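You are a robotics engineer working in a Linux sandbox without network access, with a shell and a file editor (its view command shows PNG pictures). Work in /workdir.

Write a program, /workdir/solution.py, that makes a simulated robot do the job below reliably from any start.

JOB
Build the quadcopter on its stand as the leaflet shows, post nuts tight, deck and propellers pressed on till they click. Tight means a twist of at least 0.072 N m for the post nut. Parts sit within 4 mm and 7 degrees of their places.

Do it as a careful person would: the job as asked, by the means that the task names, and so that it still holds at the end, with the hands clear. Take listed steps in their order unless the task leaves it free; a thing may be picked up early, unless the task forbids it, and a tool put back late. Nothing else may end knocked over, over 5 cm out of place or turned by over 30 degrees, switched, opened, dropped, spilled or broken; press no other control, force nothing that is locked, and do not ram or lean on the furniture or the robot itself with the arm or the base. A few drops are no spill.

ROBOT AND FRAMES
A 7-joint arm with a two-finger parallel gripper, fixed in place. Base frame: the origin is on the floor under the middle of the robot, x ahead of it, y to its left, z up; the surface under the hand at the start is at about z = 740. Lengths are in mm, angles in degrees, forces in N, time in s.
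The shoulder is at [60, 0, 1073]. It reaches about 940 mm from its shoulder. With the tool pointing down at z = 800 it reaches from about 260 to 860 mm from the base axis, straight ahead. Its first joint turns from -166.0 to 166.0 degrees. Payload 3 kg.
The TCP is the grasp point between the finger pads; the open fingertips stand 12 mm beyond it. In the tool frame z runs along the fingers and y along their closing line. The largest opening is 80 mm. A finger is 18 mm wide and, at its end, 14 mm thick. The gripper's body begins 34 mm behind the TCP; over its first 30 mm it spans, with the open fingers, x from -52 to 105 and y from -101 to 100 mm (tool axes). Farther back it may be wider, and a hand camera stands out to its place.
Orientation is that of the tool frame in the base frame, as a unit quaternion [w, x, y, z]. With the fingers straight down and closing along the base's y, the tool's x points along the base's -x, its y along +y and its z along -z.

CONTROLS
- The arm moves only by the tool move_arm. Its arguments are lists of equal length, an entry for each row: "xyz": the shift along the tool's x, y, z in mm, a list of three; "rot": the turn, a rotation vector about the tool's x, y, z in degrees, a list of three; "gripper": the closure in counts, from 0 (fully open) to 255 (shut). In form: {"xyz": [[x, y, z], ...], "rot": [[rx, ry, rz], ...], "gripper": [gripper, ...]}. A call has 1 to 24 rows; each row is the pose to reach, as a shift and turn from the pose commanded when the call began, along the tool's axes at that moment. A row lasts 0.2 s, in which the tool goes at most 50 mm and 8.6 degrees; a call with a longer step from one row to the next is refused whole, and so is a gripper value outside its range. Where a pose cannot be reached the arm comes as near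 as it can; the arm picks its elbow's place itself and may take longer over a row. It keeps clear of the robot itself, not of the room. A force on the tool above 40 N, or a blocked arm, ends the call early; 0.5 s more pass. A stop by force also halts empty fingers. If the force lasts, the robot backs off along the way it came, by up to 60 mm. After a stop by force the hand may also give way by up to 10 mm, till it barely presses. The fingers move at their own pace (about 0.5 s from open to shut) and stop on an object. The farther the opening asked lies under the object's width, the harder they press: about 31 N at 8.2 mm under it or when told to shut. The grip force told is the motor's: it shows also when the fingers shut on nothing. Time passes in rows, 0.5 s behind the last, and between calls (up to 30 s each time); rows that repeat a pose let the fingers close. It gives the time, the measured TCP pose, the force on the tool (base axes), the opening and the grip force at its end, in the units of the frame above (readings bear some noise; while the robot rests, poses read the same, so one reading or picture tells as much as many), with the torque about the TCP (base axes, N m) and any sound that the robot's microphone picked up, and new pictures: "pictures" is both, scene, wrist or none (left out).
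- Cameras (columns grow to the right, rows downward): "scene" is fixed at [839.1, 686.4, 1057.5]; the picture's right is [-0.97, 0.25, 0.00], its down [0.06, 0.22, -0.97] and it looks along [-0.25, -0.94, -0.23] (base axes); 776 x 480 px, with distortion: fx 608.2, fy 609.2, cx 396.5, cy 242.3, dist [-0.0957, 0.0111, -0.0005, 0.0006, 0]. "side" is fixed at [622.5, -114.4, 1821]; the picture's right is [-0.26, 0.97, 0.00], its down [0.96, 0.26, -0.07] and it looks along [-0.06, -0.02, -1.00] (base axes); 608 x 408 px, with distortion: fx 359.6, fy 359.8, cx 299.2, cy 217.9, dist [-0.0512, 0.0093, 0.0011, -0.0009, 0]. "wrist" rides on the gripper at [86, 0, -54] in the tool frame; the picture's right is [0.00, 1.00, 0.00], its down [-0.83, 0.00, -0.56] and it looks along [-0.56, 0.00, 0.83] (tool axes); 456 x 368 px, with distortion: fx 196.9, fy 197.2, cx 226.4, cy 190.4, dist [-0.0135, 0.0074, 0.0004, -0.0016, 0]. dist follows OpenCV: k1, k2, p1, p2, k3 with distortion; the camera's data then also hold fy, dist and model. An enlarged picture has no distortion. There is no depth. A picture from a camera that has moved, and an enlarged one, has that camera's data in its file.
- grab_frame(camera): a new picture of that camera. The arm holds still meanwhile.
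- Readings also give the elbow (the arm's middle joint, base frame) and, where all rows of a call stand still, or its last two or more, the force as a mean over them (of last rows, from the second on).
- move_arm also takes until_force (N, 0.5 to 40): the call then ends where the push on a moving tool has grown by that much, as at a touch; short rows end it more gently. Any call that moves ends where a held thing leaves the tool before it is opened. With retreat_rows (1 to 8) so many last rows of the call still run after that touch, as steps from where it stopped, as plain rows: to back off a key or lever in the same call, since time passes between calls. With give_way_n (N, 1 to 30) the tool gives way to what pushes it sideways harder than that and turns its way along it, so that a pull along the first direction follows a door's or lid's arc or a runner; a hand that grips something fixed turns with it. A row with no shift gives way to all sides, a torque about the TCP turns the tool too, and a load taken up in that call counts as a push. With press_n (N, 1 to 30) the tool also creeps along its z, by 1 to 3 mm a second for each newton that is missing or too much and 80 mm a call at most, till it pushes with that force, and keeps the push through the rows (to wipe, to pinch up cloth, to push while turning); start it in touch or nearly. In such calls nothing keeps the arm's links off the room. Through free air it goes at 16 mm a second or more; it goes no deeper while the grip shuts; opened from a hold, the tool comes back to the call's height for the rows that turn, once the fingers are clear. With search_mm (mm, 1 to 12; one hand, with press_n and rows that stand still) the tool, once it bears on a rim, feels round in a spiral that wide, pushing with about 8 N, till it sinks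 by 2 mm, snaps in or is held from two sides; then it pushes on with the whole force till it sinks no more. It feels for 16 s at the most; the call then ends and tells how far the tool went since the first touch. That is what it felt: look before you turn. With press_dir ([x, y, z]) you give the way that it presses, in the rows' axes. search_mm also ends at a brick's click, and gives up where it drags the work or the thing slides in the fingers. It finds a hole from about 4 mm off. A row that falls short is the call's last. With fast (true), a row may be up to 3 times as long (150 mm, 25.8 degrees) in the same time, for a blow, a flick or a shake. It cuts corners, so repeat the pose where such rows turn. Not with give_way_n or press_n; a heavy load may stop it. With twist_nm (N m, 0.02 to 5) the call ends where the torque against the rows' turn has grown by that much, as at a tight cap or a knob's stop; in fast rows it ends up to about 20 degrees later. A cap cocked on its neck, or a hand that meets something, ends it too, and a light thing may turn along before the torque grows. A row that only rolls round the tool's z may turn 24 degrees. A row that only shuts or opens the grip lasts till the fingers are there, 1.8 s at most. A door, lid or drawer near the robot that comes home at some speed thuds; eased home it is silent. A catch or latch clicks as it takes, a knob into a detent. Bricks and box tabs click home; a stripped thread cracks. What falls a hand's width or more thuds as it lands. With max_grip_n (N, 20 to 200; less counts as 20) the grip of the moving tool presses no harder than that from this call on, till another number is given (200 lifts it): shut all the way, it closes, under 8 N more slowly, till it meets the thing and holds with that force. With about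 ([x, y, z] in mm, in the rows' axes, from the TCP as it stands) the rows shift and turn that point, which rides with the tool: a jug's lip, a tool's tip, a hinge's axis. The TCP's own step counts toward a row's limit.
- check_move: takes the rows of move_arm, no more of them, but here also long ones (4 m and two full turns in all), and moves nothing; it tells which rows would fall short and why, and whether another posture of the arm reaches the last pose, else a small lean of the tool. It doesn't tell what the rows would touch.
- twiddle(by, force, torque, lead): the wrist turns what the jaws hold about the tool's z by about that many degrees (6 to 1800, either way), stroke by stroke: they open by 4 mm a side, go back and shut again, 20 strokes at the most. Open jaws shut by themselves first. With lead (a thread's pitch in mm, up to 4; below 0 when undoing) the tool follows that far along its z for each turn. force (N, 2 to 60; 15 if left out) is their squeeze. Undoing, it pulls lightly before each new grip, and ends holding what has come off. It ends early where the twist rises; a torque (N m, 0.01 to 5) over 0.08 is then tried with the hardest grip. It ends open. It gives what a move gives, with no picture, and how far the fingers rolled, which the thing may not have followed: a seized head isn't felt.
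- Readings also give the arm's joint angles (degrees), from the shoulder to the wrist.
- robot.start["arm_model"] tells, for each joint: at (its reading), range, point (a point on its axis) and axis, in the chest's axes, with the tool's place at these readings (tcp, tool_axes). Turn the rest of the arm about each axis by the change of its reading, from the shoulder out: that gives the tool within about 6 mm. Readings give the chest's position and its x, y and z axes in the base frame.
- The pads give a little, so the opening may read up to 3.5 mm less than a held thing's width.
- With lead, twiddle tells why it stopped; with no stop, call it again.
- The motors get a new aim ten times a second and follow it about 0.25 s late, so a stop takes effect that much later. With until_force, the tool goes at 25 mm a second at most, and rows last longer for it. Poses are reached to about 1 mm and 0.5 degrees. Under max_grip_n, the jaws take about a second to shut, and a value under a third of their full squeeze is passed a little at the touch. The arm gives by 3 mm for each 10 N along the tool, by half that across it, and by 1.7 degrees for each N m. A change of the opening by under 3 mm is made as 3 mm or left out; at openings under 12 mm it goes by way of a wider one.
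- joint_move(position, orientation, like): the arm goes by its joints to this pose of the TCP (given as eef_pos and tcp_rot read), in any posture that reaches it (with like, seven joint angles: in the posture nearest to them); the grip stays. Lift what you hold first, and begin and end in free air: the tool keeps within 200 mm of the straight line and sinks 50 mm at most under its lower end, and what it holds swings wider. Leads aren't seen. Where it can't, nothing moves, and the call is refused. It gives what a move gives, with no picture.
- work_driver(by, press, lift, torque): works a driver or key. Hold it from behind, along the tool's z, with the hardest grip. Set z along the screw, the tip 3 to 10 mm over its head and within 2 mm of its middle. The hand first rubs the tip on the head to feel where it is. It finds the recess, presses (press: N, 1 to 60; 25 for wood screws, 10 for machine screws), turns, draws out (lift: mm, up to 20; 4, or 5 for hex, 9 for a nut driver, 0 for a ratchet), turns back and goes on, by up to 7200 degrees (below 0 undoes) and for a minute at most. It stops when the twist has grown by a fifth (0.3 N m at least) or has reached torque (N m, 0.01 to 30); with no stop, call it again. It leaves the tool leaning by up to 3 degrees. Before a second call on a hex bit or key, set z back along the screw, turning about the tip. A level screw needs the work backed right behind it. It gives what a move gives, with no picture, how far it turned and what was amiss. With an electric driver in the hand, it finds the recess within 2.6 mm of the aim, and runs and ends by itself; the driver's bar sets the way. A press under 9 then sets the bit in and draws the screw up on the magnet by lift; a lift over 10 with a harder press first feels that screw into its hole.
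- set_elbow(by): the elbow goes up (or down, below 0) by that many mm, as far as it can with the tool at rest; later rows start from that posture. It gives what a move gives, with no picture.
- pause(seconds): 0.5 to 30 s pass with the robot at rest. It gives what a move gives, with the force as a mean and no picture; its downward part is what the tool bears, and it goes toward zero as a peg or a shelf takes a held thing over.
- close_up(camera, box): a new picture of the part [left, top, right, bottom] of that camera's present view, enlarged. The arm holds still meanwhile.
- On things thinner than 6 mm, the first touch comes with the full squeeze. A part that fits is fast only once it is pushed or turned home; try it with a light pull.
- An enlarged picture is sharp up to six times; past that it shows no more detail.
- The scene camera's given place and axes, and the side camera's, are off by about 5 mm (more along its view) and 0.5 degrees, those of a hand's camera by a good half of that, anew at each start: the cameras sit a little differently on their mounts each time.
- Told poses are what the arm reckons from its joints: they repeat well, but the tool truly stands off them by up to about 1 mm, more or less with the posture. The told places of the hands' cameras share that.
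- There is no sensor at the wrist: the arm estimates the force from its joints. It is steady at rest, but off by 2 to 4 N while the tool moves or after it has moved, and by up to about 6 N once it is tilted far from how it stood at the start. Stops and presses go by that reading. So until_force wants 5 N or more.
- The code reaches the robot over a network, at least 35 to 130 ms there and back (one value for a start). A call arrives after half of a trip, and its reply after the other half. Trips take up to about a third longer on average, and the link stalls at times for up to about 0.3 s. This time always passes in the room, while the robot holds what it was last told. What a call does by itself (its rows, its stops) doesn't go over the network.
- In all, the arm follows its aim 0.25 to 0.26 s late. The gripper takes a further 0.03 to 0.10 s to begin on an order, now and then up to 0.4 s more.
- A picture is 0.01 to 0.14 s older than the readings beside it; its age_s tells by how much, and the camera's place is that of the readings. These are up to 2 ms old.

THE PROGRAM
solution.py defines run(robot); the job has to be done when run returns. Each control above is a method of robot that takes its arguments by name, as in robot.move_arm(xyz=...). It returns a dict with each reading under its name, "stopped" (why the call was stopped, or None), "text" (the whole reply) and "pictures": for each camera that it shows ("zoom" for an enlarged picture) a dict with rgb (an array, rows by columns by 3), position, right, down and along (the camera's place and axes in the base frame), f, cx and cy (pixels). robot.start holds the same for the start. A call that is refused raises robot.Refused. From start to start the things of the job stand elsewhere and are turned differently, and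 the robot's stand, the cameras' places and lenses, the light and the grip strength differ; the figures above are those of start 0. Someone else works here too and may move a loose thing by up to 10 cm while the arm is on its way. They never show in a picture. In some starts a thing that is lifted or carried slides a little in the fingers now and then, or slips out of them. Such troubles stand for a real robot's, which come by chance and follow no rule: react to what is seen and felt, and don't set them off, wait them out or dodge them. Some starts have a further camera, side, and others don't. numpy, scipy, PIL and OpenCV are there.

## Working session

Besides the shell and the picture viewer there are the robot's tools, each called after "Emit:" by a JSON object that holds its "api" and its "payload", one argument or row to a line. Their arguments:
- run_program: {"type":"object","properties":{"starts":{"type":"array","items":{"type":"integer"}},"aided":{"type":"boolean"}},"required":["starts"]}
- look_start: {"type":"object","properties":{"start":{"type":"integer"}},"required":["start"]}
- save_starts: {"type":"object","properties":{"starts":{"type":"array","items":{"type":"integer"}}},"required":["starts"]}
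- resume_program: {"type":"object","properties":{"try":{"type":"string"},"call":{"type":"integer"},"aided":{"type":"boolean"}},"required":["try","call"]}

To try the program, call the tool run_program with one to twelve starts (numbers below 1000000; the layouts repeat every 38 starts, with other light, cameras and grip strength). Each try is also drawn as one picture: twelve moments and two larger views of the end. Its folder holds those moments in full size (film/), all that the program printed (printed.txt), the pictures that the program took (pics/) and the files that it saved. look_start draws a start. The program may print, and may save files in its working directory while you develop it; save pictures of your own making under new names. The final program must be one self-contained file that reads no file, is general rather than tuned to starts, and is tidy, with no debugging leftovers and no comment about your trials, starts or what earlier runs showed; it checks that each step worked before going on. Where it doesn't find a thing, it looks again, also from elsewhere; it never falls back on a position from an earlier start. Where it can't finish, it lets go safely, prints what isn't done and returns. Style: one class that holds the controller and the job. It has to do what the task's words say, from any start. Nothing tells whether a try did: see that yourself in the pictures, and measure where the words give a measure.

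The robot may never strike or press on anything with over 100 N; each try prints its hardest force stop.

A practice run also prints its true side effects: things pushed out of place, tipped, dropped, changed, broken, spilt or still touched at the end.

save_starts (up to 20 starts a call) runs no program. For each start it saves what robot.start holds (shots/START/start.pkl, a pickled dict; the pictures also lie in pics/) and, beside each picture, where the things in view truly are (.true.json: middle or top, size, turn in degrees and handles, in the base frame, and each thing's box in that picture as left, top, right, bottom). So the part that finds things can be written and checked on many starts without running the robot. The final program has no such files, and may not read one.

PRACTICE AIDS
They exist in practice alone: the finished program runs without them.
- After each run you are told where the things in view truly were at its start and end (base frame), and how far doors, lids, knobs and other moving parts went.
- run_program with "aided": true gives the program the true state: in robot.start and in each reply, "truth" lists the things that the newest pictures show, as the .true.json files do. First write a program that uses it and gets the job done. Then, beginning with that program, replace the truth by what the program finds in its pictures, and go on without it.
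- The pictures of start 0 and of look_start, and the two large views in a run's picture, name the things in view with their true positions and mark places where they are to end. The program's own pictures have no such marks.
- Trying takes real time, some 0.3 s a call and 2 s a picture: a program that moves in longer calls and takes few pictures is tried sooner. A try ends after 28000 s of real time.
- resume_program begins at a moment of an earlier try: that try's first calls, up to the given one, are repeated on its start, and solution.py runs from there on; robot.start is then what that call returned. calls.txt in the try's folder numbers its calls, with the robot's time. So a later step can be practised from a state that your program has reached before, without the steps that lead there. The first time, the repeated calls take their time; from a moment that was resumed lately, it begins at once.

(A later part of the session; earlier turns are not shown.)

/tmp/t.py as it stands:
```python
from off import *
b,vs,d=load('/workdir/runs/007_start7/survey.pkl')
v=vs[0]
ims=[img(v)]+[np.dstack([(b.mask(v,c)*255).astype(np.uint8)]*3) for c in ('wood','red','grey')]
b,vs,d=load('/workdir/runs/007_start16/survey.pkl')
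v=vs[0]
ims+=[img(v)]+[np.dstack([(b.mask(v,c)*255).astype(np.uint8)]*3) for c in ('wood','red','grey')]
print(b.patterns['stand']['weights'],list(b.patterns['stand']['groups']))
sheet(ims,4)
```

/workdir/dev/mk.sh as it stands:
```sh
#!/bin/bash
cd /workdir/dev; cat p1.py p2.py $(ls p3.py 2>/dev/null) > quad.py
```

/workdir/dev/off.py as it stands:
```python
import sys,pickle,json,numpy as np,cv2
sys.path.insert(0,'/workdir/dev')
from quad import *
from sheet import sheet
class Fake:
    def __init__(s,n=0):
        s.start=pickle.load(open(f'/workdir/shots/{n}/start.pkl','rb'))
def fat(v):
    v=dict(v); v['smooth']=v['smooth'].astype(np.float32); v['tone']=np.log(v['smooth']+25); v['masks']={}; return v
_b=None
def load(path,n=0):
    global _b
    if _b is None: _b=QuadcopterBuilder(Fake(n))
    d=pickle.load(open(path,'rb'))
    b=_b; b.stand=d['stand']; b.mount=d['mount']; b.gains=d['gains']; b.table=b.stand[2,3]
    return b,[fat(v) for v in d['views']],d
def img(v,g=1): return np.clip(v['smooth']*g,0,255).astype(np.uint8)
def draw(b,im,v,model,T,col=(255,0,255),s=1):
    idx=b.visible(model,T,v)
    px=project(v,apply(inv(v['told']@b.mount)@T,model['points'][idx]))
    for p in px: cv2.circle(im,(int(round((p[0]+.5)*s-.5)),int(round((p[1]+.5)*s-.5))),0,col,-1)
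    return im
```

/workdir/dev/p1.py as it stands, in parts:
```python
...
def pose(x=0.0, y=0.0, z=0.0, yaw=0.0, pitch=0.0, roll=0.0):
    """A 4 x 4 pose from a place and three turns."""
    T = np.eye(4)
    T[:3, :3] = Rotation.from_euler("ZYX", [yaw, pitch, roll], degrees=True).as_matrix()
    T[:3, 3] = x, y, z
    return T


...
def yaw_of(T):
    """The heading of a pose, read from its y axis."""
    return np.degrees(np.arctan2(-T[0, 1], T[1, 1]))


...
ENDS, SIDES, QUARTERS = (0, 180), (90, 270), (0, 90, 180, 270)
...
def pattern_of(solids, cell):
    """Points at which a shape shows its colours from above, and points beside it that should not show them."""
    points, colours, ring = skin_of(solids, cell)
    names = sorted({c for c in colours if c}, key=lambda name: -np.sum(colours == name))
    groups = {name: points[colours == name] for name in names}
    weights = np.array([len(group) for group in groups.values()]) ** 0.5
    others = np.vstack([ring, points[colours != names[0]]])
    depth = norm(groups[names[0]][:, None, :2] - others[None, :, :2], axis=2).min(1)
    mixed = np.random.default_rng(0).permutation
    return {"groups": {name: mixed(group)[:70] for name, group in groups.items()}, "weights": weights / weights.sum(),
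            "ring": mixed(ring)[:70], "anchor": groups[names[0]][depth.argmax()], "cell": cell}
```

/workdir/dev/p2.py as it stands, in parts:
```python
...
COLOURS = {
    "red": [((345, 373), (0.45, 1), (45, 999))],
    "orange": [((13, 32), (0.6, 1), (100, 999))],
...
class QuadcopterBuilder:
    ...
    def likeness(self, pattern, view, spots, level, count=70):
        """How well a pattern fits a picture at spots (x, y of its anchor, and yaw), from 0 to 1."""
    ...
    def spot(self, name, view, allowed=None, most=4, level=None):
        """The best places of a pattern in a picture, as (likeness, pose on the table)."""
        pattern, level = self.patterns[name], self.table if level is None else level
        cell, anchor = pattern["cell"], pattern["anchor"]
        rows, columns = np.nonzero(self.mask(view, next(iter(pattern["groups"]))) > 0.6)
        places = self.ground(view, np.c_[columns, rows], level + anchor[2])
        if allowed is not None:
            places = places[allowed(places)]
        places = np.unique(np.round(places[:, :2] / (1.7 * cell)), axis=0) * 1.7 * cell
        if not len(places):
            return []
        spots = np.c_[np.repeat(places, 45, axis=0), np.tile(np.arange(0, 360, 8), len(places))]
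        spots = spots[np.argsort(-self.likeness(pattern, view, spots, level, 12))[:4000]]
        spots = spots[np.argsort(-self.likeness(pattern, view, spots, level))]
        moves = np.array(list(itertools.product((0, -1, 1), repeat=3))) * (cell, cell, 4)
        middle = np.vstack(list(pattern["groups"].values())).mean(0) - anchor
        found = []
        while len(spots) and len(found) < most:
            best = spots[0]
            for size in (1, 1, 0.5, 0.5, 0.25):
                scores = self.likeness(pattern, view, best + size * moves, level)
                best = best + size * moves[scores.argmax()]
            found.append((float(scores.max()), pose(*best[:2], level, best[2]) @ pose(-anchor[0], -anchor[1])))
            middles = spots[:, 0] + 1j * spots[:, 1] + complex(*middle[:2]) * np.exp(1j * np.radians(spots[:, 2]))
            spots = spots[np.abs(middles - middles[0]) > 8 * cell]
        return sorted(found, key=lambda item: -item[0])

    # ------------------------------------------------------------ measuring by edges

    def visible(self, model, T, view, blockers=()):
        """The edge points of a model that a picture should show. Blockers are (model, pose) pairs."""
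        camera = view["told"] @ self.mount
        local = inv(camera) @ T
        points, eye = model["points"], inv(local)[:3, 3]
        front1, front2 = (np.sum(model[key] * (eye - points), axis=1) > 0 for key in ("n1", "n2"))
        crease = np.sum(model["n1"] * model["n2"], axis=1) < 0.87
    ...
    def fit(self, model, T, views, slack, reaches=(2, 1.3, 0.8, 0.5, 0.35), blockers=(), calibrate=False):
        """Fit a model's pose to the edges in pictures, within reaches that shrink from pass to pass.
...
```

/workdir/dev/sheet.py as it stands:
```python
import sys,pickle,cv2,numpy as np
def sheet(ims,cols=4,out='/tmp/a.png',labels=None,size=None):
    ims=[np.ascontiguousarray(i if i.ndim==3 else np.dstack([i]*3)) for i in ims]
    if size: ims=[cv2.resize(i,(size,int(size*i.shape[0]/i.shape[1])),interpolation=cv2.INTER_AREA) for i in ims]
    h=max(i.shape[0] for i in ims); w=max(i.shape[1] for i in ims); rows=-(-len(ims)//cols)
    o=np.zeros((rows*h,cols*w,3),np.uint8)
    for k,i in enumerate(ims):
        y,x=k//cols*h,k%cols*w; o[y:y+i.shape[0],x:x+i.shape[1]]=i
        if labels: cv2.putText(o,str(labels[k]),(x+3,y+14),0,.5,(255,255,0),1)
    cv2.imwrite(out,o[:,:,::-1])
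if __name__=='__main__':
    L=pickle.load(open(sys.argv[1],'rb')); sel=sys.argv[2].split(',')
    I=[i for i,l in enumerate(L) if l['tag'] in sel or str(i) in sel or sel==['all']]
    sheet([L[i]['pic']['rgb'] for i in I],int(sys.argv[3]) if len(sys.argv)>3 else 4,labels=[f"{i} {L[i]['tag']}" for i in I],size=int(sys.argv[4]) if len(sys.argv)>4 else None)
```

View /tmp/a.png

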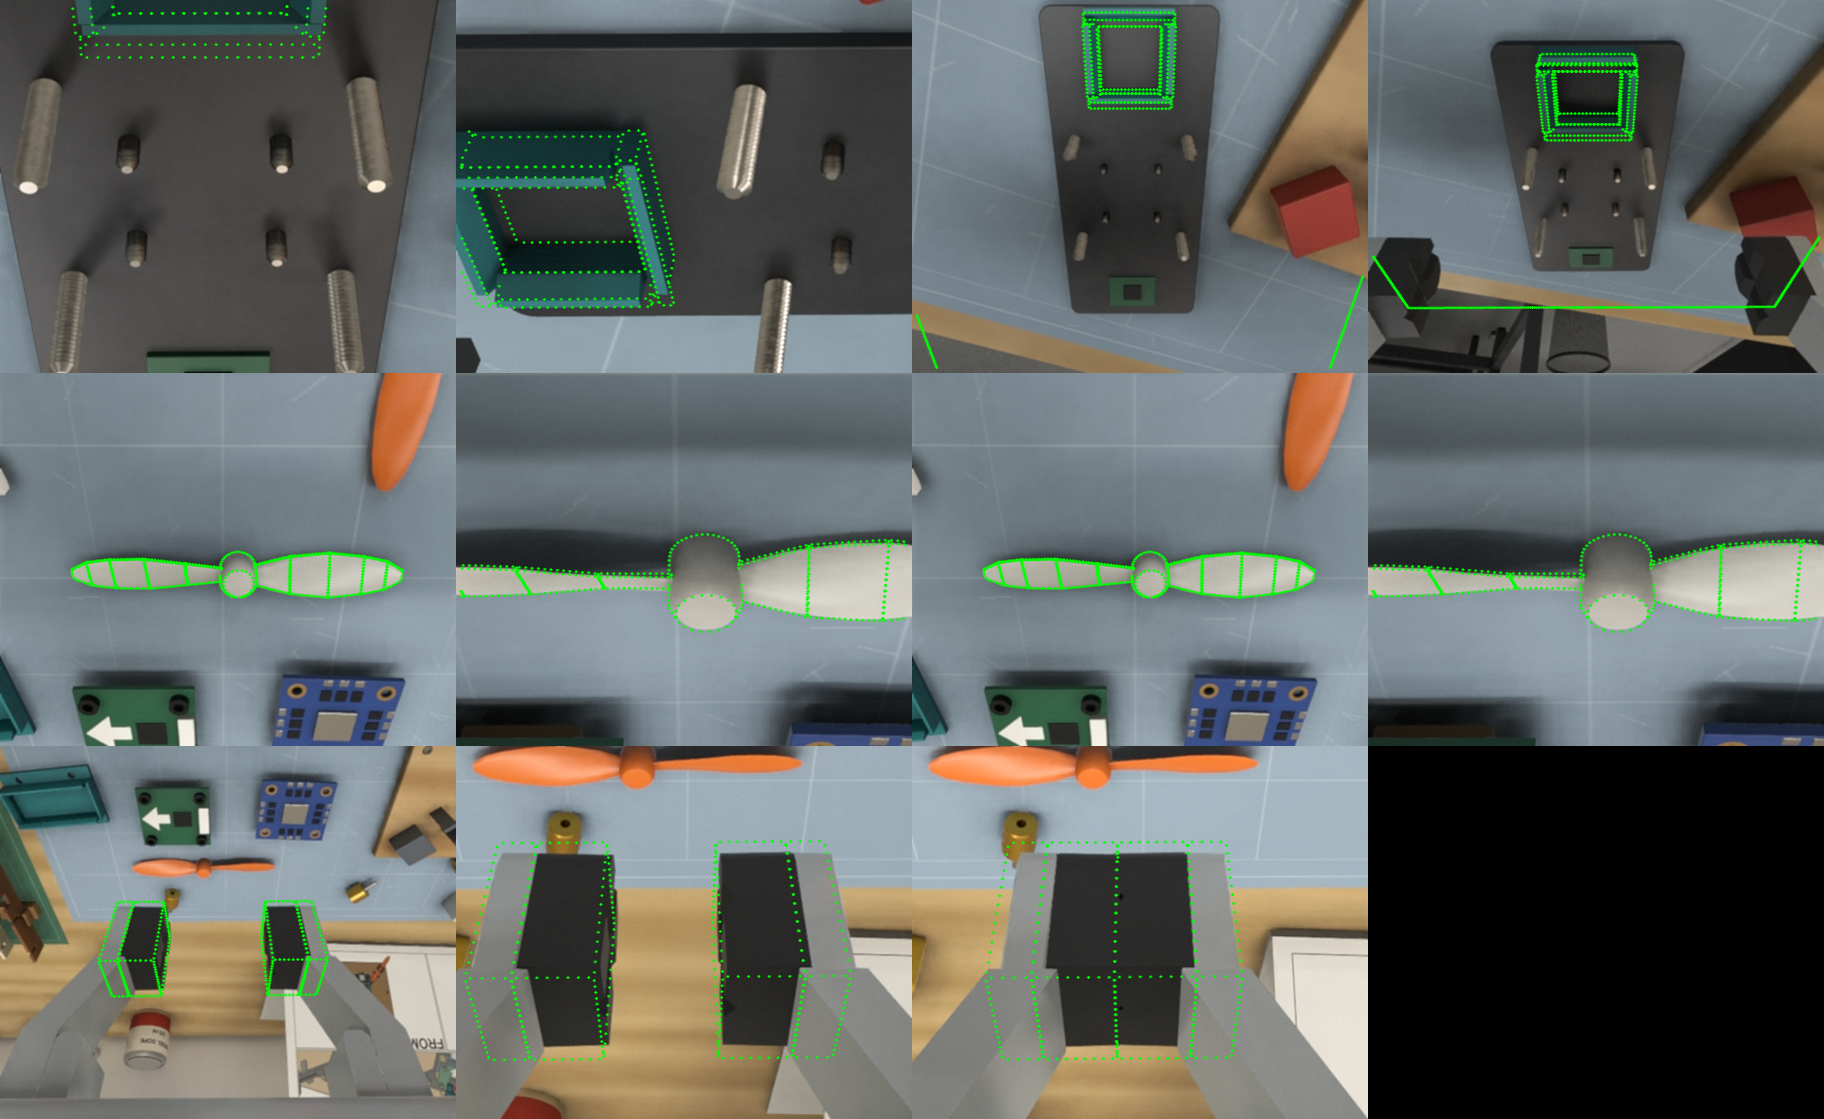

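```bash
cd /workdir; echo $PYTHONPATH; cat > /usr/local/bin/py 2>/dev/null <<'E' || true
#!/bin/bash
PYTHONPATH=$PYTHONPATH:/workdir/dev exec python "$@"
E
chmod +x /usr/local/bin/py 2>/dev/null || { cat > /workdir/dev/py <<'E'
#!/bin/bash
PYTHONPATH=$PYTHONPATH:/workdir/dev exec python "$@"
E
chmod +x /workdir/dev/py; }; ls -la /usr/local/bin/py /workdir/dev/py; PYTHONPATH=$PYTHONPATH:/workdir/dev python /tmp/t.py
```

```text
-rwxr-xr-x 1 agent agent 65 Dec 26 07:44 /workdir/dev/py
[0.73359062 0.13448562 0.13192376] ['wood', 'red', 'grey']bash: /usr/local/bin/py: No such file or directory
ls: cannot access '/usr/local/bin/py': No such file or directory
```

View /tmp/a.png

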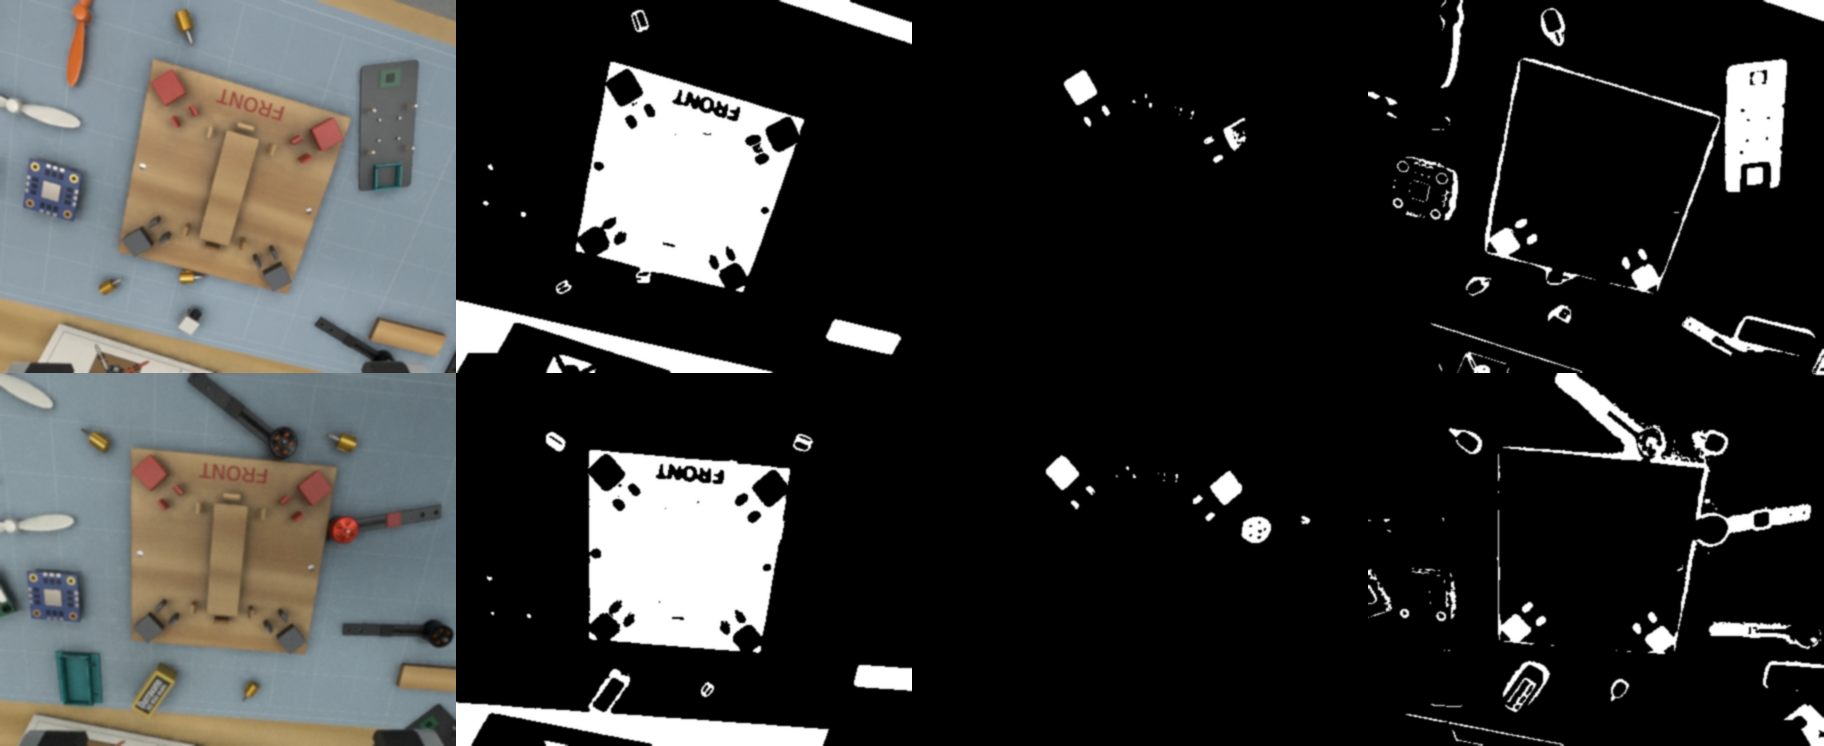

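```bash
cd /workdir/dev; python - <<'E'
import re
s=open('p2.py').read()
s=s.replace('"red": [((345, 373), (0.45, 1), (45, 999))]','"red": [((342, 373), (0.33, 1), (45, 999))]')
old=s[s.index("        moves = np.array(list(itertools.product((0, -1, 1), repeat=3)))"):s.index("    # ------------------------------------------------------------ measuring by edges")]
new='''        middle = complex(*(pattern["middle"] - anchor)[:2])
        found = []
        while len(spots) and len(found) < most:
            middles = spots[:, 0] + 1j * spots[:, 1] + middle * np.exp(1j * np.radians(spots[:, 2]))
            found.append(max((self.polish(pattern, view, middles[0], spots[0, 2] + turn, level) for turn in QUARTERS),
                             key=lambda item: item[0]))
            spots = spots[np.abs(middles - middles[0]) > 8 * cell]
        return sorted(found, key=lambda item: -item[0])

    def polish(self, pattern, view, middle, yaw, level):
        """The best place of a pattern near a guess of its middle (as x + iy) and yaw."""
        moves = np.array(list(itertools.product((0, -1, 1), repeat=3))) * (pattern["cell"], pattern["cell"], 4)
        best, lever = np.array([middle.real, middle.imag, yaw]), complex(*(pattern["anchor"] - pattern["middle"])[:2])
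        for size in (1, 1, 1, 0.5, 0.5, 0.25):
            tries = best + size * moves
            anchors = tries[:, 0] + 1j * tries[:, 1] + lever * np.exp(1j * np.radians(tries[:, 2]))
            scores = self.likeness(pattern, view, np.c_[anchors.real, anchors.imag, tries[:, 2]], level)
            best = tries[scores.argmax()]
        return float(scores.max()), pose(*best[:2], level, best[2]) @ pose(*-pattern["middle"][:2])

'''
s=s.replace(old,new)
open('p2.py','w').write(s)
s=open('p1.py').read()
s=s.replace('''"ring": mixed(ring)[:70], "anchor": groups[names[0]][depth.argmax()], "cell": cell}''','''"ring": mixed(ring)[:70], "anchor": groups[names[0]][depth.argmax()], "cell": cell,
            "middle": (points.min(0) + points.max(0)) / 2}''')
open('p1.py','w').write(s)
E
./mk.sh; cat > /tmp/t.py <<'E'
from off import *
import time
for r in ('007_start7','007_start16'):
    b,vs,d=load(f'/workdir/runs/{r}/survey.pkl')
    b.mount=np.eye(4)
    t=time.time()
    for sc,T in b.spot('stand',vs[0],most=1): print(sc,T[:3,3],yaw_of(T),time.time()-t)
    print(b.fit(b.models["stand"], T, vs[:1], (5, 5, 0, 0, 0, 3), (6, 4, 3, 2, 1.5))[1])
E
./py /tmp/t.py
```

```text
0.9282091219479249 [461.05       333.55       740.39395695] 180.0 0.08326530456542969
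0.8381471346346153
0.9243830652104029 [313.7      459.8      740.243444] -90.00000000000001 0.0675363540649414
0.8272362506292275
```

Emit:
{"api": "run_program", "payload": {
  "starts": [0,1,2,3,4,5,6,7,8,9,10,11]
}}

```text
start 0: the program ran to its end; ended at 37 s after 30 calls; force stops 0; side effects: none; picture: runs/008_start0/film.png
truly, at the start (base frame, mm): frame plate middle [934.0, -111.0, 749.0], turned -45.0 degrees; red motor arm middle [806.0, 75.0, 755.0], turned 43.0 degrees; red motor arm middle [604.0, 51.0, 755.0], turned 28.0 degrees; black motor arm middle [755.0, 119.0, 755.0], turned -137.0 degrees; black motor arm middle [727.0, -58.0, 755.0], turned 130.0 degrees; power board middle [478.0, -332.0, 752.0], turned -138.0 degrees; autopilot board middle [404.0, -392.0, 753.0], turned -56.0 degrees; flight camera middle [685.0, -231.0, 751.0], turned -16.0 degrees; small battery middle [436.0, -249.0, 753.0], turned -135.0 degrees; post nut middle [241.0, -345.0, 747.0], turned 19.0 degrees; post nut middle [442.0, -194.0, 747.0], turned 142.0 degrees; post nut middle [428.0, -51.0, 747.0], turned -59.0 degrees; post nut middle [603.0, -266.0, 749.0], turned -73.0 degrees; battery deck middle [352.0, -478.0, 748.0], turned -143.0 degrees; orange propeller middle [245.0, -289.0, 747.0], turned 44.0 degrees; white propeller middle [205.0, -267.0, 747.0], turned -125.0 degrees
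truly, at the end (base frame, mm): frame plate middle [934.0, -111.0, 749.0], turned -45.0 degrees; red motor arm middle [806.0, 75.0, 755.0], turned 43.0 degrees; red motor arm middle [604.0, 51.0, 755.0], turned 28.0 degrees; black motor arm middle [755.0, 119.0, 755.0], turned -137.0 degrees; black motor arm middle [727.0, -58.0, 755.0], turned 130.0 degrees; power board middle [478.0, -332.0, 752.0], turned -138.0 degrees; autopilot board middle [404.0, -392.0, 753.0], turned -56.0 degrees; flight camera middle [685.0, -231.0, 751.0], turned -16.0 degrees; small battery middle [436.0, -249.0, 753.0], turned -135.0 degrees; post nut middle [241.0, -345.0, 747.0], turned 19.0 degrees; post nut middle [442.0, -194.0, 747.0], turned 142.0 degrees; post nut middle [428.0, -51.0, 747.0], turned -59.0 degrees; post nut middle [603.0, -266.0, 749.0], turned -73.0 degrees; battery deck middle [352.0, -478.0, 748.0], turned -143.0 degrees; orange propeller middle [245.0, -289.0, 747.0], turned 44.0 degrees; white propeller middle [205.0, -267.0, 747.0], turned -125.0 degrees
stand [ 560.2 -158.2  740.7] 134.9 mount [-0.24 -3.19  5.97 -0.18 -0.    0.31] 0.88 [ 0.5  7.4 17.  14.7] [1.   1.07 1.15]

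start 1: the program ran to its end; ended at 37 s after 31 calls; force stops 0; side effects: none; picture: runs/008_start1/film.png
truly, at the start (base frame, mm): frame plate middle [582.0, 570.0, 755.0], turned 66.0 degrees; red motor arm middle [367.0, 367.0, 755.0], turned 32.0 degrees; red motor arm middle [298.0, 533.0, 755.0], turned 93.0 degrees; black motor arm middle [402.0, 493.0, 755.0], turned 75.0 degrees; black motor arm middle [496.0, 430.0, 755.0], turned 118.0 degrees; power board middle [513.0, 50.0, 752.0], turned -90.0 degrees; autopilot board middle [510.0, -44.0, 753.0], turned 1.0 degrees; flight camera middle [625.0, 412.0, 751.0], turned -52.0 degrees; small battery middle [702.0, -12.0, 753.0], turned -6.0 degrees; post nut middle [311.0, -198.0, 747.0], turned -61.0 degrees; post nut middle [344.0, -35.0, 747.0], turned 22.0 degrees; post nut middle [299.0, 289.0, 747.0], turned -163.0 degrees; post nut middle [303.0, 201.0, 747.0], turned 64.0 degrees; battery deck middle [586.0, -139.0, 748.0], turned -96.0 degrees; orange propeller middle [333.0, 77.0, 747.0], turned -178.0 degrees; white propeller middle [289.0, -21.0, 747.0], turned -75.0 degrees
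truly, at the end (base frame, mm): frame plate middle [582.0, 570.0, 755.0], turned 66.0 degrees; red motor arm middle [367.0, 367.0, 755.0], turned 32.0 degrees; red motor arm middle [298.0, 533.0, 755.0], turned 93.0 degrees; black motor arm middle [402.0, 493.0, 755.0], turned 75.0 degrees; black motor arm middle [496.0, 430.0, 755.0], turned 118.0 degrees; power board middle [513.0, 50.0, 752.0], turned -90.0 degrees; autopilot board middle [510.0, -44.0, 753.0], turned 1.0 degrees; flight camera middle [625.0, 412.0, 751.0], turned -52.0 degrees; small battery middle [702.0, -12.0, 753.0], turned -6.0 degrees; post nut middle [311.0, -198.0, 747.0], turned -61.0 degrees; post nut middle [344.0, -35.0, 747.0], turned 22.0 degrees; post nut middle [299.0, 289.0, 747.0], turned -163.0 degrees; post nut middle [303.0, 201.0, 747.0], turned 64.0 degrees; battery deck middle [586.0, -139.0, 748.0], turned -96.0 degrees; orange propeller middle [333.0, 77.0, 747.0], turned -178.0 degrees; white propeller middle [289.0, -21.0, 747.0], turned -75.0 degrees
stand [457.5 234.5 740.1] -180.0 mount [ 0.79 -0.39  4.96 -0.16 -0.14  0.53] 0.88 [ 0.8  5.  18.7 14.4] [1. 1. 1.]

start 2: the program ran to its end; ended at 34 s after 26 calls; force stops 0; side effects: none; picture: runs/008_start2/film.png
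truly, at the start (base frame, mm): frame plate middle [586.0, 405.0, 759.0], turned 26.0 degrees; red motor arm middle [391.0, 467.0, 755.0], turned -100.0 degrees; red motor arm middle [307.0, 467.0, 755.0], turned 91.0 degrees; black motor arm middle [530.0, 299.0, 755.0], turned 4.0 degrees; black motor arm middle [345.0, 233.0, 755.0], turned 67.0 degrees; power board middle [513.0, -50.0, 752.0], turned -90.0 degrees; autopilot board middle [513.0, -135.0, 753.0], turned 0.0 degrees; flight camera middle [639.0, 136.0, 751.0], turned -54.0 degrees; small battery middle [590.0, -71.0, 753.0], turned -40.0 degrees; post nut middle [449.0, -76.0, 747.0], turned -11.0 degrees; post nut middle [449.0, 21.0, 747.0], turned -91.0 degrees; post nut middle [370.0, -55.0, 747.0], turned 59.0 degrees; post nut middle [729.0, -146.0, 747.0], turned -25.0 degrees; battery deck middle [606.0, -202.0, 748.0], turned -111.0 degrees; orange propeller middle [315.0, 22.0, 747.0], turned -80.0 degrees; white propeller middle [288.0, -130.0, 747.0], turned -86.0 degrees
truly, at the end (base frame, mm): frame plate middle [586.0, 405.0, 759.0], turned 26.0 degrees; red motor arm middle [391.0, 467.0, 755.0], turned -100.0 degrees; red motor arm middle [307.0, 467.0, 755.0], turned 91.0 degrees; black motor arm middle [530.0, 299.0, 755.0], turned 4.0 degrees; black motor arm middle [345.0, 233.0, 755.0], turned 67.0 degrees; power board middle [513.0, -50.0, 752.0], turned -90.0 degrees; autopilot board middle [513.0, -135.0, 753.0], turned 0.0 degrees; flight camera middle [639.0, 136.0, 751.0], turned -54.0 degrees; small battery middle [590.0, -71.0, 753.0], turned -40.0 degrees; post nut middle [449.0, -76.0, 747.0], turned -11.0 degrees; post nut middle [449.0, 21.0, 747.0],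 turned -91.0 degrees; post nut middle [370.0, -55.0, 747.0], turned 59.0 degrees; post nut middle [729.0, -146.0, 747.0], turned -25.0 degrees; battery deck middle [606.0, -202.0, 748.0], turned -111.0 degrees; orange propeller middle [315.0, 22.0, 747.0], turned -80.0 degrees; white propeller middle [288.0, -130.0, 747.0], turned -86.0 degrees
stand [457.4 134.6 739.4] -180.0 mount [ 1.92 -2.75  7.89 -0.25  0.18  0.06] 0.86 [ 0.5  5.6 13.  12. ] [1. 1. 1.]

start 3: the program crashed; ended at 19 s after 16 calls; force stops 0; side effects: none; picture: runs/008_start3/film.png
truly, at the start (base frame, mm): frame plate middle [754.0, 546.0, 758.0], turned 27.0 degrees; red motor arm middle [581.0, 504.0, 755.0], turned 117.0 degrees; red motor arm middle [496.0, 503.0, 755.0], turned 107.0 degrees; black motor arm middle [669.0, 647.0, 755.0], turned -176.0 degrees; black motor arm middle [739.0, 383.0, 755.0], turned -70.0 degrees; power board middle [654.0, 94.0, 752.0], turned -86.0 degrees; autopilot board middle [663.0, 15.0, 753.0], turned 0.0 degrees; flight camera middle [662.0, 161.0, 751.0], turned -88.0 degrees; small battery middle [743.0, 139.0, 753.0], turned 27.0 degrees; post nut middle [556.0, 415.0, 747.0], turned 23.0 degrees; post nut middle [600.0, 174.0, 747.0], turned -16.0 degrees; post nut middle [728.0, -4.0, 747.0], turned -39.0 degrees; post nut middle [747.0, 237.0, 747.0], turned 15.0 degrees; battery deck middle [676.0, -94.0, 748.0], turned -95.0 degrees; orange propeller middle [447.0, 200.0, 747.0], turned 162.0 degrees; white propeller middle [481.0, 48.0, 747.0], turned 91.0 degrees
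truly, at the end (base frame, mm): frame plate middle [754.0, 546.0, 758.0], turned 27.0 degrees; red motor arm middle [581.0, 504.0, 755.0], turned 117.0 degrees; red motor arm middle [496.0, 503.0, 755.0], turned 107.0 degrees; black motor arm middle [669.0, 647.0, 755.0], turned -176.0 degrees; black motor arm middle [739.0, 383.0, 755.0], turned -70.0 degrees; power board middle [654.0, 94.0, 752.0], turned -86.0 degrees; autopilot board middle [663.0, 15.0, 753.0], turned 0.0 degrees; flight camera middle [662.0, 161.0, 751.0], turned -88.0 degrees; small battery middle [743.0, 139.0, 753.0], turned 27.0 degrees; post nut middle [556.0, 415.0, 747.0], turned 23.0 degrees; post nut middle [600.0, 174.0, 747.0], turned -16.0 degrees; post nut middle [728.0, -4.0, 747.0], turned -39.0 degrees; post nut middle [747.0, 237.0, 747.0], turned 15.0 degrees; battery deck middle [676.0, -94.0, 748.0], turned -95.0 degrees; orange propeller middle [447.0, 200.0, 747.0], turned 162.0 degrees; white propeller middle [481.0, 48.0, 747.0], turned 91.0 degrees
Traceback (most recent call last):
  File "solution.py", line 8, in run
    ov=b.overview(); t3=time.time()
  File "/workdir/dev/quad.py", line 743, in overview
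    self.look_down(point, 390, [(0, 22), (12, 10), (22, 0), (32, 0)])
    ~~~~~~~~~~~~~~^^^^^^^^^^^^^^^^^^^^^^^^^^^^^^^^^^^^^^^^^^^^^^^^^^^
  File "/workdir/dev/quad.py", line 532, in look_down
    raise Setback("no place to look from")
quad.Setback: no place to look from

start 4: the program ran to its end; ended at 36 s after 28 calls; force stops 0; side effects: none; picture: runs/008_start4/film.png
truly, at the start (base frame, mm): frame plate middle [439.0, 569.0, 749.0], turned 129.0 degrees; red motor arm middle [315.0, 480.0, 755.0], turned -133.0 degrees; red motor arm middle [186.0, 487.0, 755.0], turned -36.0 degrees; black motor arm middle [279.0, 542.0, 755.0], turned -114.0 degrees; black motor arm middle [423.0, 715.0, 755.0], turned -83.0 degrees; power board middle [646.0, 292.0, 752.0], turned -45.0 degrees; autopilot board middle [703.0, 221.0, 753.0], turned 42.0 degrees; flight camera middle [726.0, 289.0, 751.0], turned -8.0 degrees; small battery middle [787.0, 267.0, 753.0], turned -81.0 degrees; post nut middle [307.0, 350.0, 747.0], turned -103.0 degrees; post nut middle [687.0, -23.0, 747.0], turned -145.0 degrees; post nut middle [633.0, -7.0, 747.0], turned 16.0 degrees; post nut middle [606.0, 331.0, 747.0], turned -159.0 degrees; battery deck middle [546.0, 247.0, 748.0], turned -162.0 degrees; orange propeller middle [643.0, 72.0, 747.0], turned -35.0 degrees; white propeller middle [558.0, 83.0, 747.0], turned -44.0 degrees
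truly, at the end (base frame, mm): frame plate middle [439.0, 569.0, 749.0], turned 129.0 degrees; red motor arm middle [315.0, 480.0, 755.0], turned -133.0 degrees; red motor arm middle [186.0, 487.0, 755.0], turned -36.0 degrees; black motor arm middle [279.0, 542.0, 755.0], turned -114.0 degrees; black motor arm middle [423.0, 715.0, 755.0], turned -83.0 degrees; power board middle [646.0, 292.0, 752.0], turned -45.0 degrees; autopilot board middle [703.0, 221.0, 753.0], turned 42.0 degrees; flight camera middle [726.0, 289.0, 751.0], turned -8.0 degrees; small battery middle [787.0, 267.0, 753.0], turned -81.0 degrees; post nut middle [307.0, 350.0, 747.0], turned -103.0 degrees; post nut middle [687.0, -23.0, 747.0], turned -145.0 degrees; post nut middle [633.0, -7.0, 747.0], turned 16.0 degrees; post nut middle [606.0, 331.0, 747.0], turned -159.0 degrees; battery deck middle [546.0, 247.0, 748.0], turned -162.0 degrees; orange propeller middle [643.0, 72.0, 747.0], turned -35.0 degrees; white propeller middle [558.0, 83.0, 747.0], turned -44.0 degrees
stand [475.7 382.7 740. ] -135.1 mount [ 1.21  4.16  2.4  -0.18 -0.01 -0.03] 0.82 [ 0.5  5.  13.8 14.7] [0.84 0.89 0.95]

start 5: the program ran to its end; ended at 32 s after 29 calls; force stops 0; side effects: none; picture: runs/008_start5/film.png
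truly, at the start (base frame, mm): frame plate middle [625.0, 563.0, 755.0], turned -21.0 degrees; red motor arm middle [423.0, 391.0, 755.0], turned 2.0 degrees; red motor arm middle [308.0, 344.0, 755.0], turned 100.0 degrees; black motor arm middle [348.0, 483.0, 755.0], turned 4.0 degrees; black motor arm middle [531.0, 399.0, 755.0], turned 102.0 degrees; power board middle [518.0, 45.0, 752.0], turned -98.0 degrees; autopilot board middle [519.0, -30.0, 753.0], turned -2.0 degrees; flight camera middle [611.0, -44.0, 751.0], turned -53.0 degrees; small battery middle [681.0, -86.0, 753.0], turned 34.0 degrees; post nut middle [299.0, 196.0, 747.0], turned -161.0 degrees; post nut middle [320.0, -200.0, 747.0], turned 134.0 degrees; post nut middle [448.0, -163.0, 747.0], turned 125.0 degrees; post nut middle [652.0, -148.0, 747.0], turned 106.0 degrees; battery deck middle [528.0, -138.0, 748.0], turned -91.0 degrees; orange propeller middle [387.0, 81.0, 747.0], turned 1.0 degrees; white propeller middle [322.0, -46.0, 747.0], turned -69.0 degrees
truly, at the end (base frame, mm): frame plate middle [625.0, 563.0, 755.0], turned -21.0 degrees; red motor arm middle [423.0, 391.0, 755.0], turned 2.0 degrees; red motor arm middle [308.0, 344.0, 755.0], turned 100.0 degrees; black motor arm middle [348.0, 483.0, 755.0], turned 4.0 degrees; black motor arm middle [531.0, 399.0, 755.0], turned 102.0 degrees; power board middle [518.0, 45.0, 752.0], turned -98.0 degrees; autopilot board middle [519.0, -30.0, 753.0], turned -2.0 degrees; flight camera middle [611.0, -44.0, 751.0], turned -53.0 degrees; small battery middle [681.0, -86.0, 753.0], turned 34.0 degrees; post nut middle [299.0, 196.0, 747.0], turned -161.0 degrees; post nut middle [320.0, -200.0, 747.0],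 turned 134.0 degrees; post nut middle [448.0, -163.0, 747.0], turned 125.0 degrees; post nut middle [652.0, -148.0, 747.0], turned 106.0 degrees; battery deck middle [528.0, -138.0, 748.0], turned -91.0 degrees; orange propeller middle [387.0, 81.0, 747.0], turned 1.0 degrees; white propeller middle [322.0, -46.0, 747.0], turned -69.0 degrees
stand [457.8 234.5 739.6] 180.0 mount [-0.41 -0.35  1.19 -0.18  0.23  0.03] 0.86 [ 0.5  6.1 12.6 12.5] [0.84 0.9  0.97]

start 6: the program ran to its end; ended at 44 s after 31 calls; force stops 0; side effects: none; picture: runs/008_start6/film.png
truly, at the start (base frame, mm): frame plate middle [600.0, 653.0, 756.0], turned -21.0 degrees; red motor arm middle [499.0, 536.0, 755.0], turned 78.0 degrees; red motor arm middle [347.0, 548.0, 755.0], turned 89.0 degrees; black motor arm middle [412.0, 641.0, 755.0], turned -76.0 degrees; black motor arm middle [665.0, 475.0, 755.0], turned -9.0 degrees; power board middle [568.0, 152.0, 752.0], turned -89.0 degrees; autopilot board middle [563.0, 65.0, 753.0], turned 0.0 degrees; flight camera middle [633.0, 177.0, 751.0], turned 151.0 degrees; small battery middle [670.0, 51.0, 753.0], turned -104.0 degrees; post nut middle [392.0, 443.0, 747.0], turned -16.0 degrees; post nut middle [665.0, 284.0, 747.0], turned -20.0 degrees; post nut middle [422.0, 144.0, 747.0], turned -157.0 degrees; post nut middle [686.0, 332.0, 747.0], turned -12.0 degrees; battery deck middle [668.0, -29.0, 748.0], turned -70.0 degrees; orange propeller middle [340.0, 63.0, 747.0], turned -91.0 degrees; white propeller middle [477.0, 226.0, 750.0], turned -8.0 degrees
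truly, at the end (base frame, mm): frame plate middle [600.0, 653.0, 756.0], turned -21.0 degrees; red motor arm middle [499.0, 536.0, 755.0], turned 78.0 degrees; red motor arm middle [347.0, 548.0, 755.0], turned 89.0 degrees; black motor arm middle [412.0, 641.0, 755.0], turned -76.0 degrees; black motor arm middle [665.0, 475.0, 755.0], turned -9.0 degrees; power board middle [568.0, 152.0, 752.0], turned -89.0 degrees; autopilot board middle [563.0, 65.0, 753.0], turned 0.0 degrees; flight camera middle [633.0, 177.0, 751.0], turned 151.0 degrees; small battery middle [670.0, 51.0, 753.0], turned -104.0 degrees; post nut middle [392.0, 443.0, 747.0], turned -16.0 degrees; post nut middle [665.0, 284.0, 747.0], turned -20.0 degrees; post nut middle [422.0, 144.0, 747.0], turned -157.0 degrees; post nut middle [686.0, 332.0, 747.0], turned -12.0 degrees; battery deck middle [668.0, -29.0, 748.0], turned -70.0 degrees; orange propeller middle [340.0, 63.0, 747.0], turned -91.0 degrees; white propeller middle [477.0, 226.0, 750.0], turned -8.0 degrees
stand [508.1 334.6 740.5] -180.0 mount [-1.59  2.66 -0.19 -0.2   0.18  0.26] 0.85 [ 0.5  5.6 20.8 16. ] [0.98 1.   1.02]

start 7: the program ran to its end; ended at 47 s after 32 calls; force stops 0; side effects: none; picture: runs/008_start7/film.png
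truly, at the start (base frame, mm): frame plate middle [356.0, 478.0, 749.0], turned 111.0 degrees; red motor arm middle [568.0, 679.0, 755.0], turned -177.0 degrees; red motor arm middle [297.0, 627.0, 755.0], turned 94.0 degrees; black motor arm middle [380.0, 636.0, 755.0], turned -109.0 degrees; black motor arm middle [605.0, 542.0, 755.0], turned 72.0 degrees; power board middle [508.0, 157.0, 752.0], turned -92.0 degrees; autopilot board middle [513.0, 65.0, 753.0], turned 0.0 degrees; flight camera middle [619.0, 334.0, 751.0], turned -110.0 degrees; small battery middle [718.0, -22.0, 753.0], turned 69.0 degrees; post nut middle [323.0, 259.0, 747.0], turned -145.0 degrees; post nut middle [620.0, 52.0, 747.0], turned 171.0 degrees; post nut middle [601.0, 234.0, 747.0], turned -43.0 degrees; post nut middle [568.0, 323.0, 747.0], turned -73.0 degrees; battery deck middle [502.0, -27.0, 748.0], turned -174.0 degrees; orange propeller middle [570.0, 13.0, 747.0], turned -91.0 degrees; white propeller middle [358.0, -15.0, 747.0], turned 46.0 degrees
truly, at the end (base frame, mm): frame plate middle [356.0, 478.0, 749.0], turned 111.0 degrees; red motor arm middle [568.0, 679.0, 755.0], turned -177.0 degrees; red motor arm middle [297.0, 627.0, 755.0], turned 94.0 degrees; black motor arm middle [380.0, 636.0, 755.0], turned -109.0 degrees; black motor arm middle [605.0, 542.0, 755.0], turned 72.0 degrees; power board middle [508.0, 157.0, 752.0], turned -92.0 degrees; autopilot board middle [513.0, 65.0, 753.0], turned 0.0 degrees; flight camera middle [619.0, 334.0, 751.0], turned -110.0 degrees; small battery middle [718.0, -22.0, 753.0], turned 69.0 degrees; post nut middle [323.0, 259.0, 747.0], turned -145.0 degrees; post nut middle [620.0, 52.0, 747.0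], turned 171.0 degrees; post nut middle [601.0, 234.0, 747.0], turned -43.0 degrees; post nut middle [568.0, 323.0, 747.0], turned -73.0 degrees; battery deck middle [502.0, -27.0, 748.0], turned -174.0 degrees; orange propeller middle [570.0, 13.0, 747.0], turned -91.0 degrees; white propeller middle [358.0, -15.0, 747.0], turned 46.0 degrees
stand [457.8 336.2 740.2] -180.0 mount [ 2.06 -2.57  1.06 -0.15  0.34  0.05] 0.85 [ 0.5  5.3 23.5 18.8] [0.92 0.97 1.03]

start 8: the program ran to its end; ended at 38 s after 30 calls; force stops 0; side effects: none; picture: runs/008_start8/film.png
truly, at the start (base frame, mm): frame plate middle [795.0, -10.0, 758.0], turned 126.0 degrees; red motor arm middle [734.0, 131.0, 755.0], turned -34.0 degrees; red motor arm middle [543.0, -16.0, 755.0], turned -53.0 degrees; black motor arm middle [607.0, 62.0, 755.0], turned 22.0 degrees; black motor arm middle [678.0, -7.0, 755.0], turned 55.0 degrees; power board middle [403.0, -325.0, 752.0], turned -129.0 degrees; autopilot board middle [340.0, -396.0, 753.0], turned -48.0 degrees; flight camera middle [572.0, -248.0, 751.0], turned 25.0 degrees; small battery middle [499.0, -567.0, 753.0], turned -108.0 degrees; post nut middle [498.0, -349.0, 747.0], turned 14.0 degrees; post nut middle [325.0, -186.0, 747.0], turned -9.0 degrees; post nut middle [643.0, -270.0, 747.0], turned 90.0 degrees; post nut middle [404.0, -87.0, 747.0], turned -154.0 degrees; battery deck middle [298.0, -490.0, 748.0], turned 21.0 degrees; orange propeller middle [229.0, -338.0, 747.0], turned 173.0 degrees; white propeller middle [388.0, -39.0, 747.0], turned -145.0 degrees
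truly, at the end (base frame, mm): frame plate middle [795.0, -10.0, 758.0], turned 126.0 degrees; red motor arm middle [734.0, 131.0, 755.0], turned -34.0 degrees; red motor arm middle [543.0, -16.0, 755.0], turned -53.0 degrees; black motor arm middle [607.0, 62.0, 755.0], turned 22.0 degrees; black motor arm middle [678.0, -7.0, 755.0], turned 55.0 degrees; power board middle [403.0, -325.0, 752.0], turned -129.0 degrees; autopilot board middle [340.0, -396.0, 753.0], turned -48.0 degrees; flight camera middle [572.0, -248.0, 751.0], turned 25.0 degrees; small battery middle [499.0, -567.0, 753.0], turned -108.0 degrees; post nut middle [498.0, -349.0, 747.0], turned 14.0 degrees; post nut middle [325.0, -186.0, 747.0], turned -9.0 degrees; post nut middle [643.0, -270.0, 747.0], turned 90.0 degrees; post nut middle [404.0, -87.0, 747.0], turned -154.0 degrees; battery deck middle [298.0, -490.0, 748.0], turned 21.0 degrees; orange propeller middle [229.0, -338.0, 747.0], turned 173.0 degrees; white propeller middle [388.0, -39.0, 747.0], turned -145.0 degrees
stand [ 489.4 -156.7  740.1] 135.0 mount [ 1.   -0.82  3.13  0.12 -0.39 -0.12] 0.88 [ 0.5  6.  16.5 14.3] [1.19 1.17 1.21]

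start 9: the program ran to its end; ended at 42 s after 28 calls; force stops 0; side effects: none; picture: runs/008_start9/film.png
truly, at the start (base frame, mm): frame plate middle [272.0, 765.0, 759.0], turned 50.0 degrees; red motor arm middle [133.0, 695.0, 755.0], turned 137.0 degrees; red motor arm middle [31.0, 600.0, 755.0], turned 121.0 degrees; black motor arm middle [137.0, 617.0, 755.0], turned -50.0 degrees; black motor arm middle [181.0, 728.0, 755.0], turned 131.0 degrees; power board middle [504.0, 433.0, 752.0], turned -45.0 degrees; autopilot board middle [564.0, 367.0, 753.0], turned 40.0 degrees; flight camera middle [405.0, 410.0, 751.0], turned -77.0 degrees; small battery middle [683.0, 499.0, 753.0], turned 67.0 degrees; post nut middle [347.0, 375.0, 748.0], turned -46.0 degrees; post nut middle [245.0, 450.0, 747.0], turned -45.0 degrees; post nut middle [588.0, 448.0, 747.0], turned 161.0 degrees; post nut middle [350.0, 268.0, 747.0], turned -8.0 degrees; battery deck middle [629.0, 308.0, 748.0], turned -83.0 degrees; orange propeller middle [203.0, 418.0, 747.0], turned -31.0 degrees; white propeller middle [425.0, 267.0, 747.0], turned 123.0 degrees
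truly, at the end (base frame, mm): frame plate middle [272.0, 765.0, 759.0], turned 50.0 degrees; red motor arm middle [133.0, 695.0, 755.0], turned 137.0 degrees; red motor arm middle [31.0, 600.0, 755.0], turned 121.0 degrees; black motor arm middle [137.0, 617.0, 755.0], turned -50.0 degrees; black motor arm middle [181.0, 728.0, 755.0], turned 131.0 degrees; power board middle [504.0, 433.0, 752.0], turned -45.0 degrees; autopilot board middle [564.0, 367.0, 753.0], turned 40.0 degrees; flight camera middle [405.0, 410.0, 751.0], turned -77.0 degrees; small battery middle [683.0, 499.0, 753.0], turned 67.0 degrees; post nut middle [347.0, 375.0, 748.0], turned -46.0 degrees; post nut middle [245.0, 450.0, 747.0], turned -45.0 degrees; post nut middle [588.0, 448.0, 747.0], turned 161.0 degrees; post nut middle [350.0, 268.0, 747.0], turned -8.0 degrees; battery deck middle [629.0, 308.0, 748.0], turned -83.0 degrees; orange propeller middle [203.0, 418.0, 747.0], turned -31.0 degrees; white propeller middle [425.0, 267.0, 747.0], turned 123.0 degrees
stand [332.9 525.9 740.6] -134.9 mount [-1.28 -0.1   3.39  0.07 -0.    0.1 ] 0.88 [ 0.4  6.3 18.4 14.7] [1.03 1.01 1.02]

start 10: the program ran to its end; ended at 52 s after 36 calls; force stops 0; side effects: none; picture: runs/008_start10/film.png
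truly, at the start (base frame, mm): frame plate middle [176.0, 768.0, 749.0], turned 34.0 degrees; red motor arm middle [-109.0, 756.0, 755.0], turned 44.0 degrees; red motor arm middle [-27.0, 556.0, 755.0], turned -49.0 degrees; black motor arm middle [-20.0, 696.0, 755.0], turned 112.0 degrees; black motor arm middle [108.0, 673.0, 755.0], turned 44.0 degrees; power board middle [355.0, 432.0, 752.0], turned -39.0 degrees; autopilot board middle [418.0, 372.0, 753.0], turned 29.0 degrees; flight camera middle [316.0, 481.0, 751.0], turned -120.0 degrees; small battery middle [415.0, 563.0, 753.0], turned -130.0 degrees; post nut middle [317.0, 573.0, 747.0], turned 172.0 degrees; post nut middle [281.0, 647.0, 747.0], turned -154.0 degrees; post nut middle [135.0, 629.0, 747.0], turned -109.0 degrees; post nut middle [373.0, 501.0, 747.0], turned 11.0 degrees; battery deck middle [622.0, 504.0, 748.0], turned 141.0 degrees; orange propeller middle [309.0, 352.0, 747.0], turned -23.0 degrees; white propeller middle [302.0, 229.0, 747.0], turned 127.0 degrees
truly, at the end (base frame, mm): frame plate middle [176.0, 768.0, 749.0], turned 34.0 degrees; red motor arm middle [-109.0, 756.0, 755.0], turned 44.0 degrees; red motor arm middle [-27.0, 556.0, 755.0], turned -49.0 degrees; black motor arm middle [-20.0, 696.0, 755.0], turned 112.0 degrees; black motor arm middle [108.0, 673.0, 755.0], turned 44.0 degrees; power board middle [355.0, 432.0, 752.0], turned -39.0 degrees; autopilot board middle [418.0, 372.0, 753.0], turned 29.0 degrees; flight camera middle [316.0, 481.0, 751.0], turned -120.0 degrees; small battery middle [415.0, 563.0, 753.0], turned -130.0 degrees; post nut middle [317.0, 573.0, 747.0], turned 172.0 degrees; post nut middle [281.0, 647.0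, 747.0], turned -154.0 degrees; post nut middle [135.0, 629.0, 747.0], turned -109.0 degrees; post nut middle [373.0, 501.0, 747.0], turned 11.0 degrees; battery deck middle [622.0, 504.0, 748.0], turned 141.0 degrees; orange propeller middle [309.0, 352.0, 747.0], turned -23.0 degrees; white propeller middle [302.0, 229.0, 747.0], turned 127.0 degrees
stand [193.6 525.  739.6] -135.0 mount [-2.15  0.81  2.98 -0.15 -0.03  0.39] 0.88 [ 0.7 12.  21.3 17.8] [0.76 0.81 0.87]

start 11: the program ran to its end; ended at 35 s after 31 calls; force stops 0; side effects: none; picture: runs/008_start11/film.png
truly, at the start (base frame, mm): frame plate middle [635.0, 399.0, 749.0], turned 167.0 degrees; red motor arm middle [320.0, 350.0, 755.0], turned 61.0 degrees; red motor arm middle [329.0, 598.0, 755.0], turned 84.0 degrees; black motor arm middle [363.0, 485.0, 755.0], turned -8.0 degrees; black motor arm middle [567.0, 611.0, 755.0], turned -163.0 degrees; power board middle [514.0, 107.0, 752.0], turned -92.0 degrees; autopilot board middle [503.0, 12.0, 753.0], turned -8.0 degrees; flight camera middle [477.0, 428.0, 751.0], turned -158.0 degrees; small battery middle [619.0, 69.0, 753.0], turned 129.0 degrees; post nut middle [349.0, 160.0, 747.0], turned -79.0 degrees; post nut middle [324.0, -157.0, 747.0], turned 151.0 degrees; post nut middle [321.0, 245.0, 747.0], turned -93.0 degrees; post nut middle [484.0, 169.0, 747.0], turned -29.0 degrees; battery deck middle [621.0, -19.0, 748.0], turned -115.0 degrees; orange propeller middle [443.0, -11.0, 747.0], turned -88.0 degrees; white propeller middle [337.0, -25.0, 747.0], turned -101.0 degrees
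truly, at the end (base frame, mm): frame plate middle [635.0, 399.0, 749.0], turned 167.0 degrees; red motor arm middle [320.0, 350.0, 755.0], turned 61.0 degrees; red motor arm middle [329.0, 598.0, 755.0], turned 84.0 degrees; black motor arm middle [363.0, 485.0, 755.0], turned -8.0 degrees; black motor arm middle [567.0, 611.0, 755.0], turned -163.0 degrees; power board middle [514.0, 107.0, 752.0], turned -92.0 degrees; autopilot board middle [503.0, 12.0, 753.0], turned -8.0 degrees; flight camera middle [477.0, 428.0, 751.0], turned -158.0 degrees; small battery middle [619.0, 69.0, 753.0], turned 129.0 degrees; post nut middle [349.0, 160.0, 747.0], turned -79.0 degrees; post nut middle [324.0, -157.0, 747.0], turned 151.0 degrees; post nut middle [321.0, 245.0, 747.0], turned -93.0 degrees; post nut middle [484.0, 169.0, 747.0], turned -29.0 degrees; battery deck middle [621.0, -19.0, 748.0], turned -115.0 degrees; orange propeller middle [443.0, -11.0, 747.0], turned -88.0 degrees; white propeller middle [337.0, -25.0, 747.0], turned -101.0 degrees
stand [458.6 284.9 739.9] 180.0 mount [ 0.95 -1.7  -1.45  0.14 -0.    0.19] 0.89 [ 0.6  4.9 18.6 15. ] [1.02 1.04 1.05]
```

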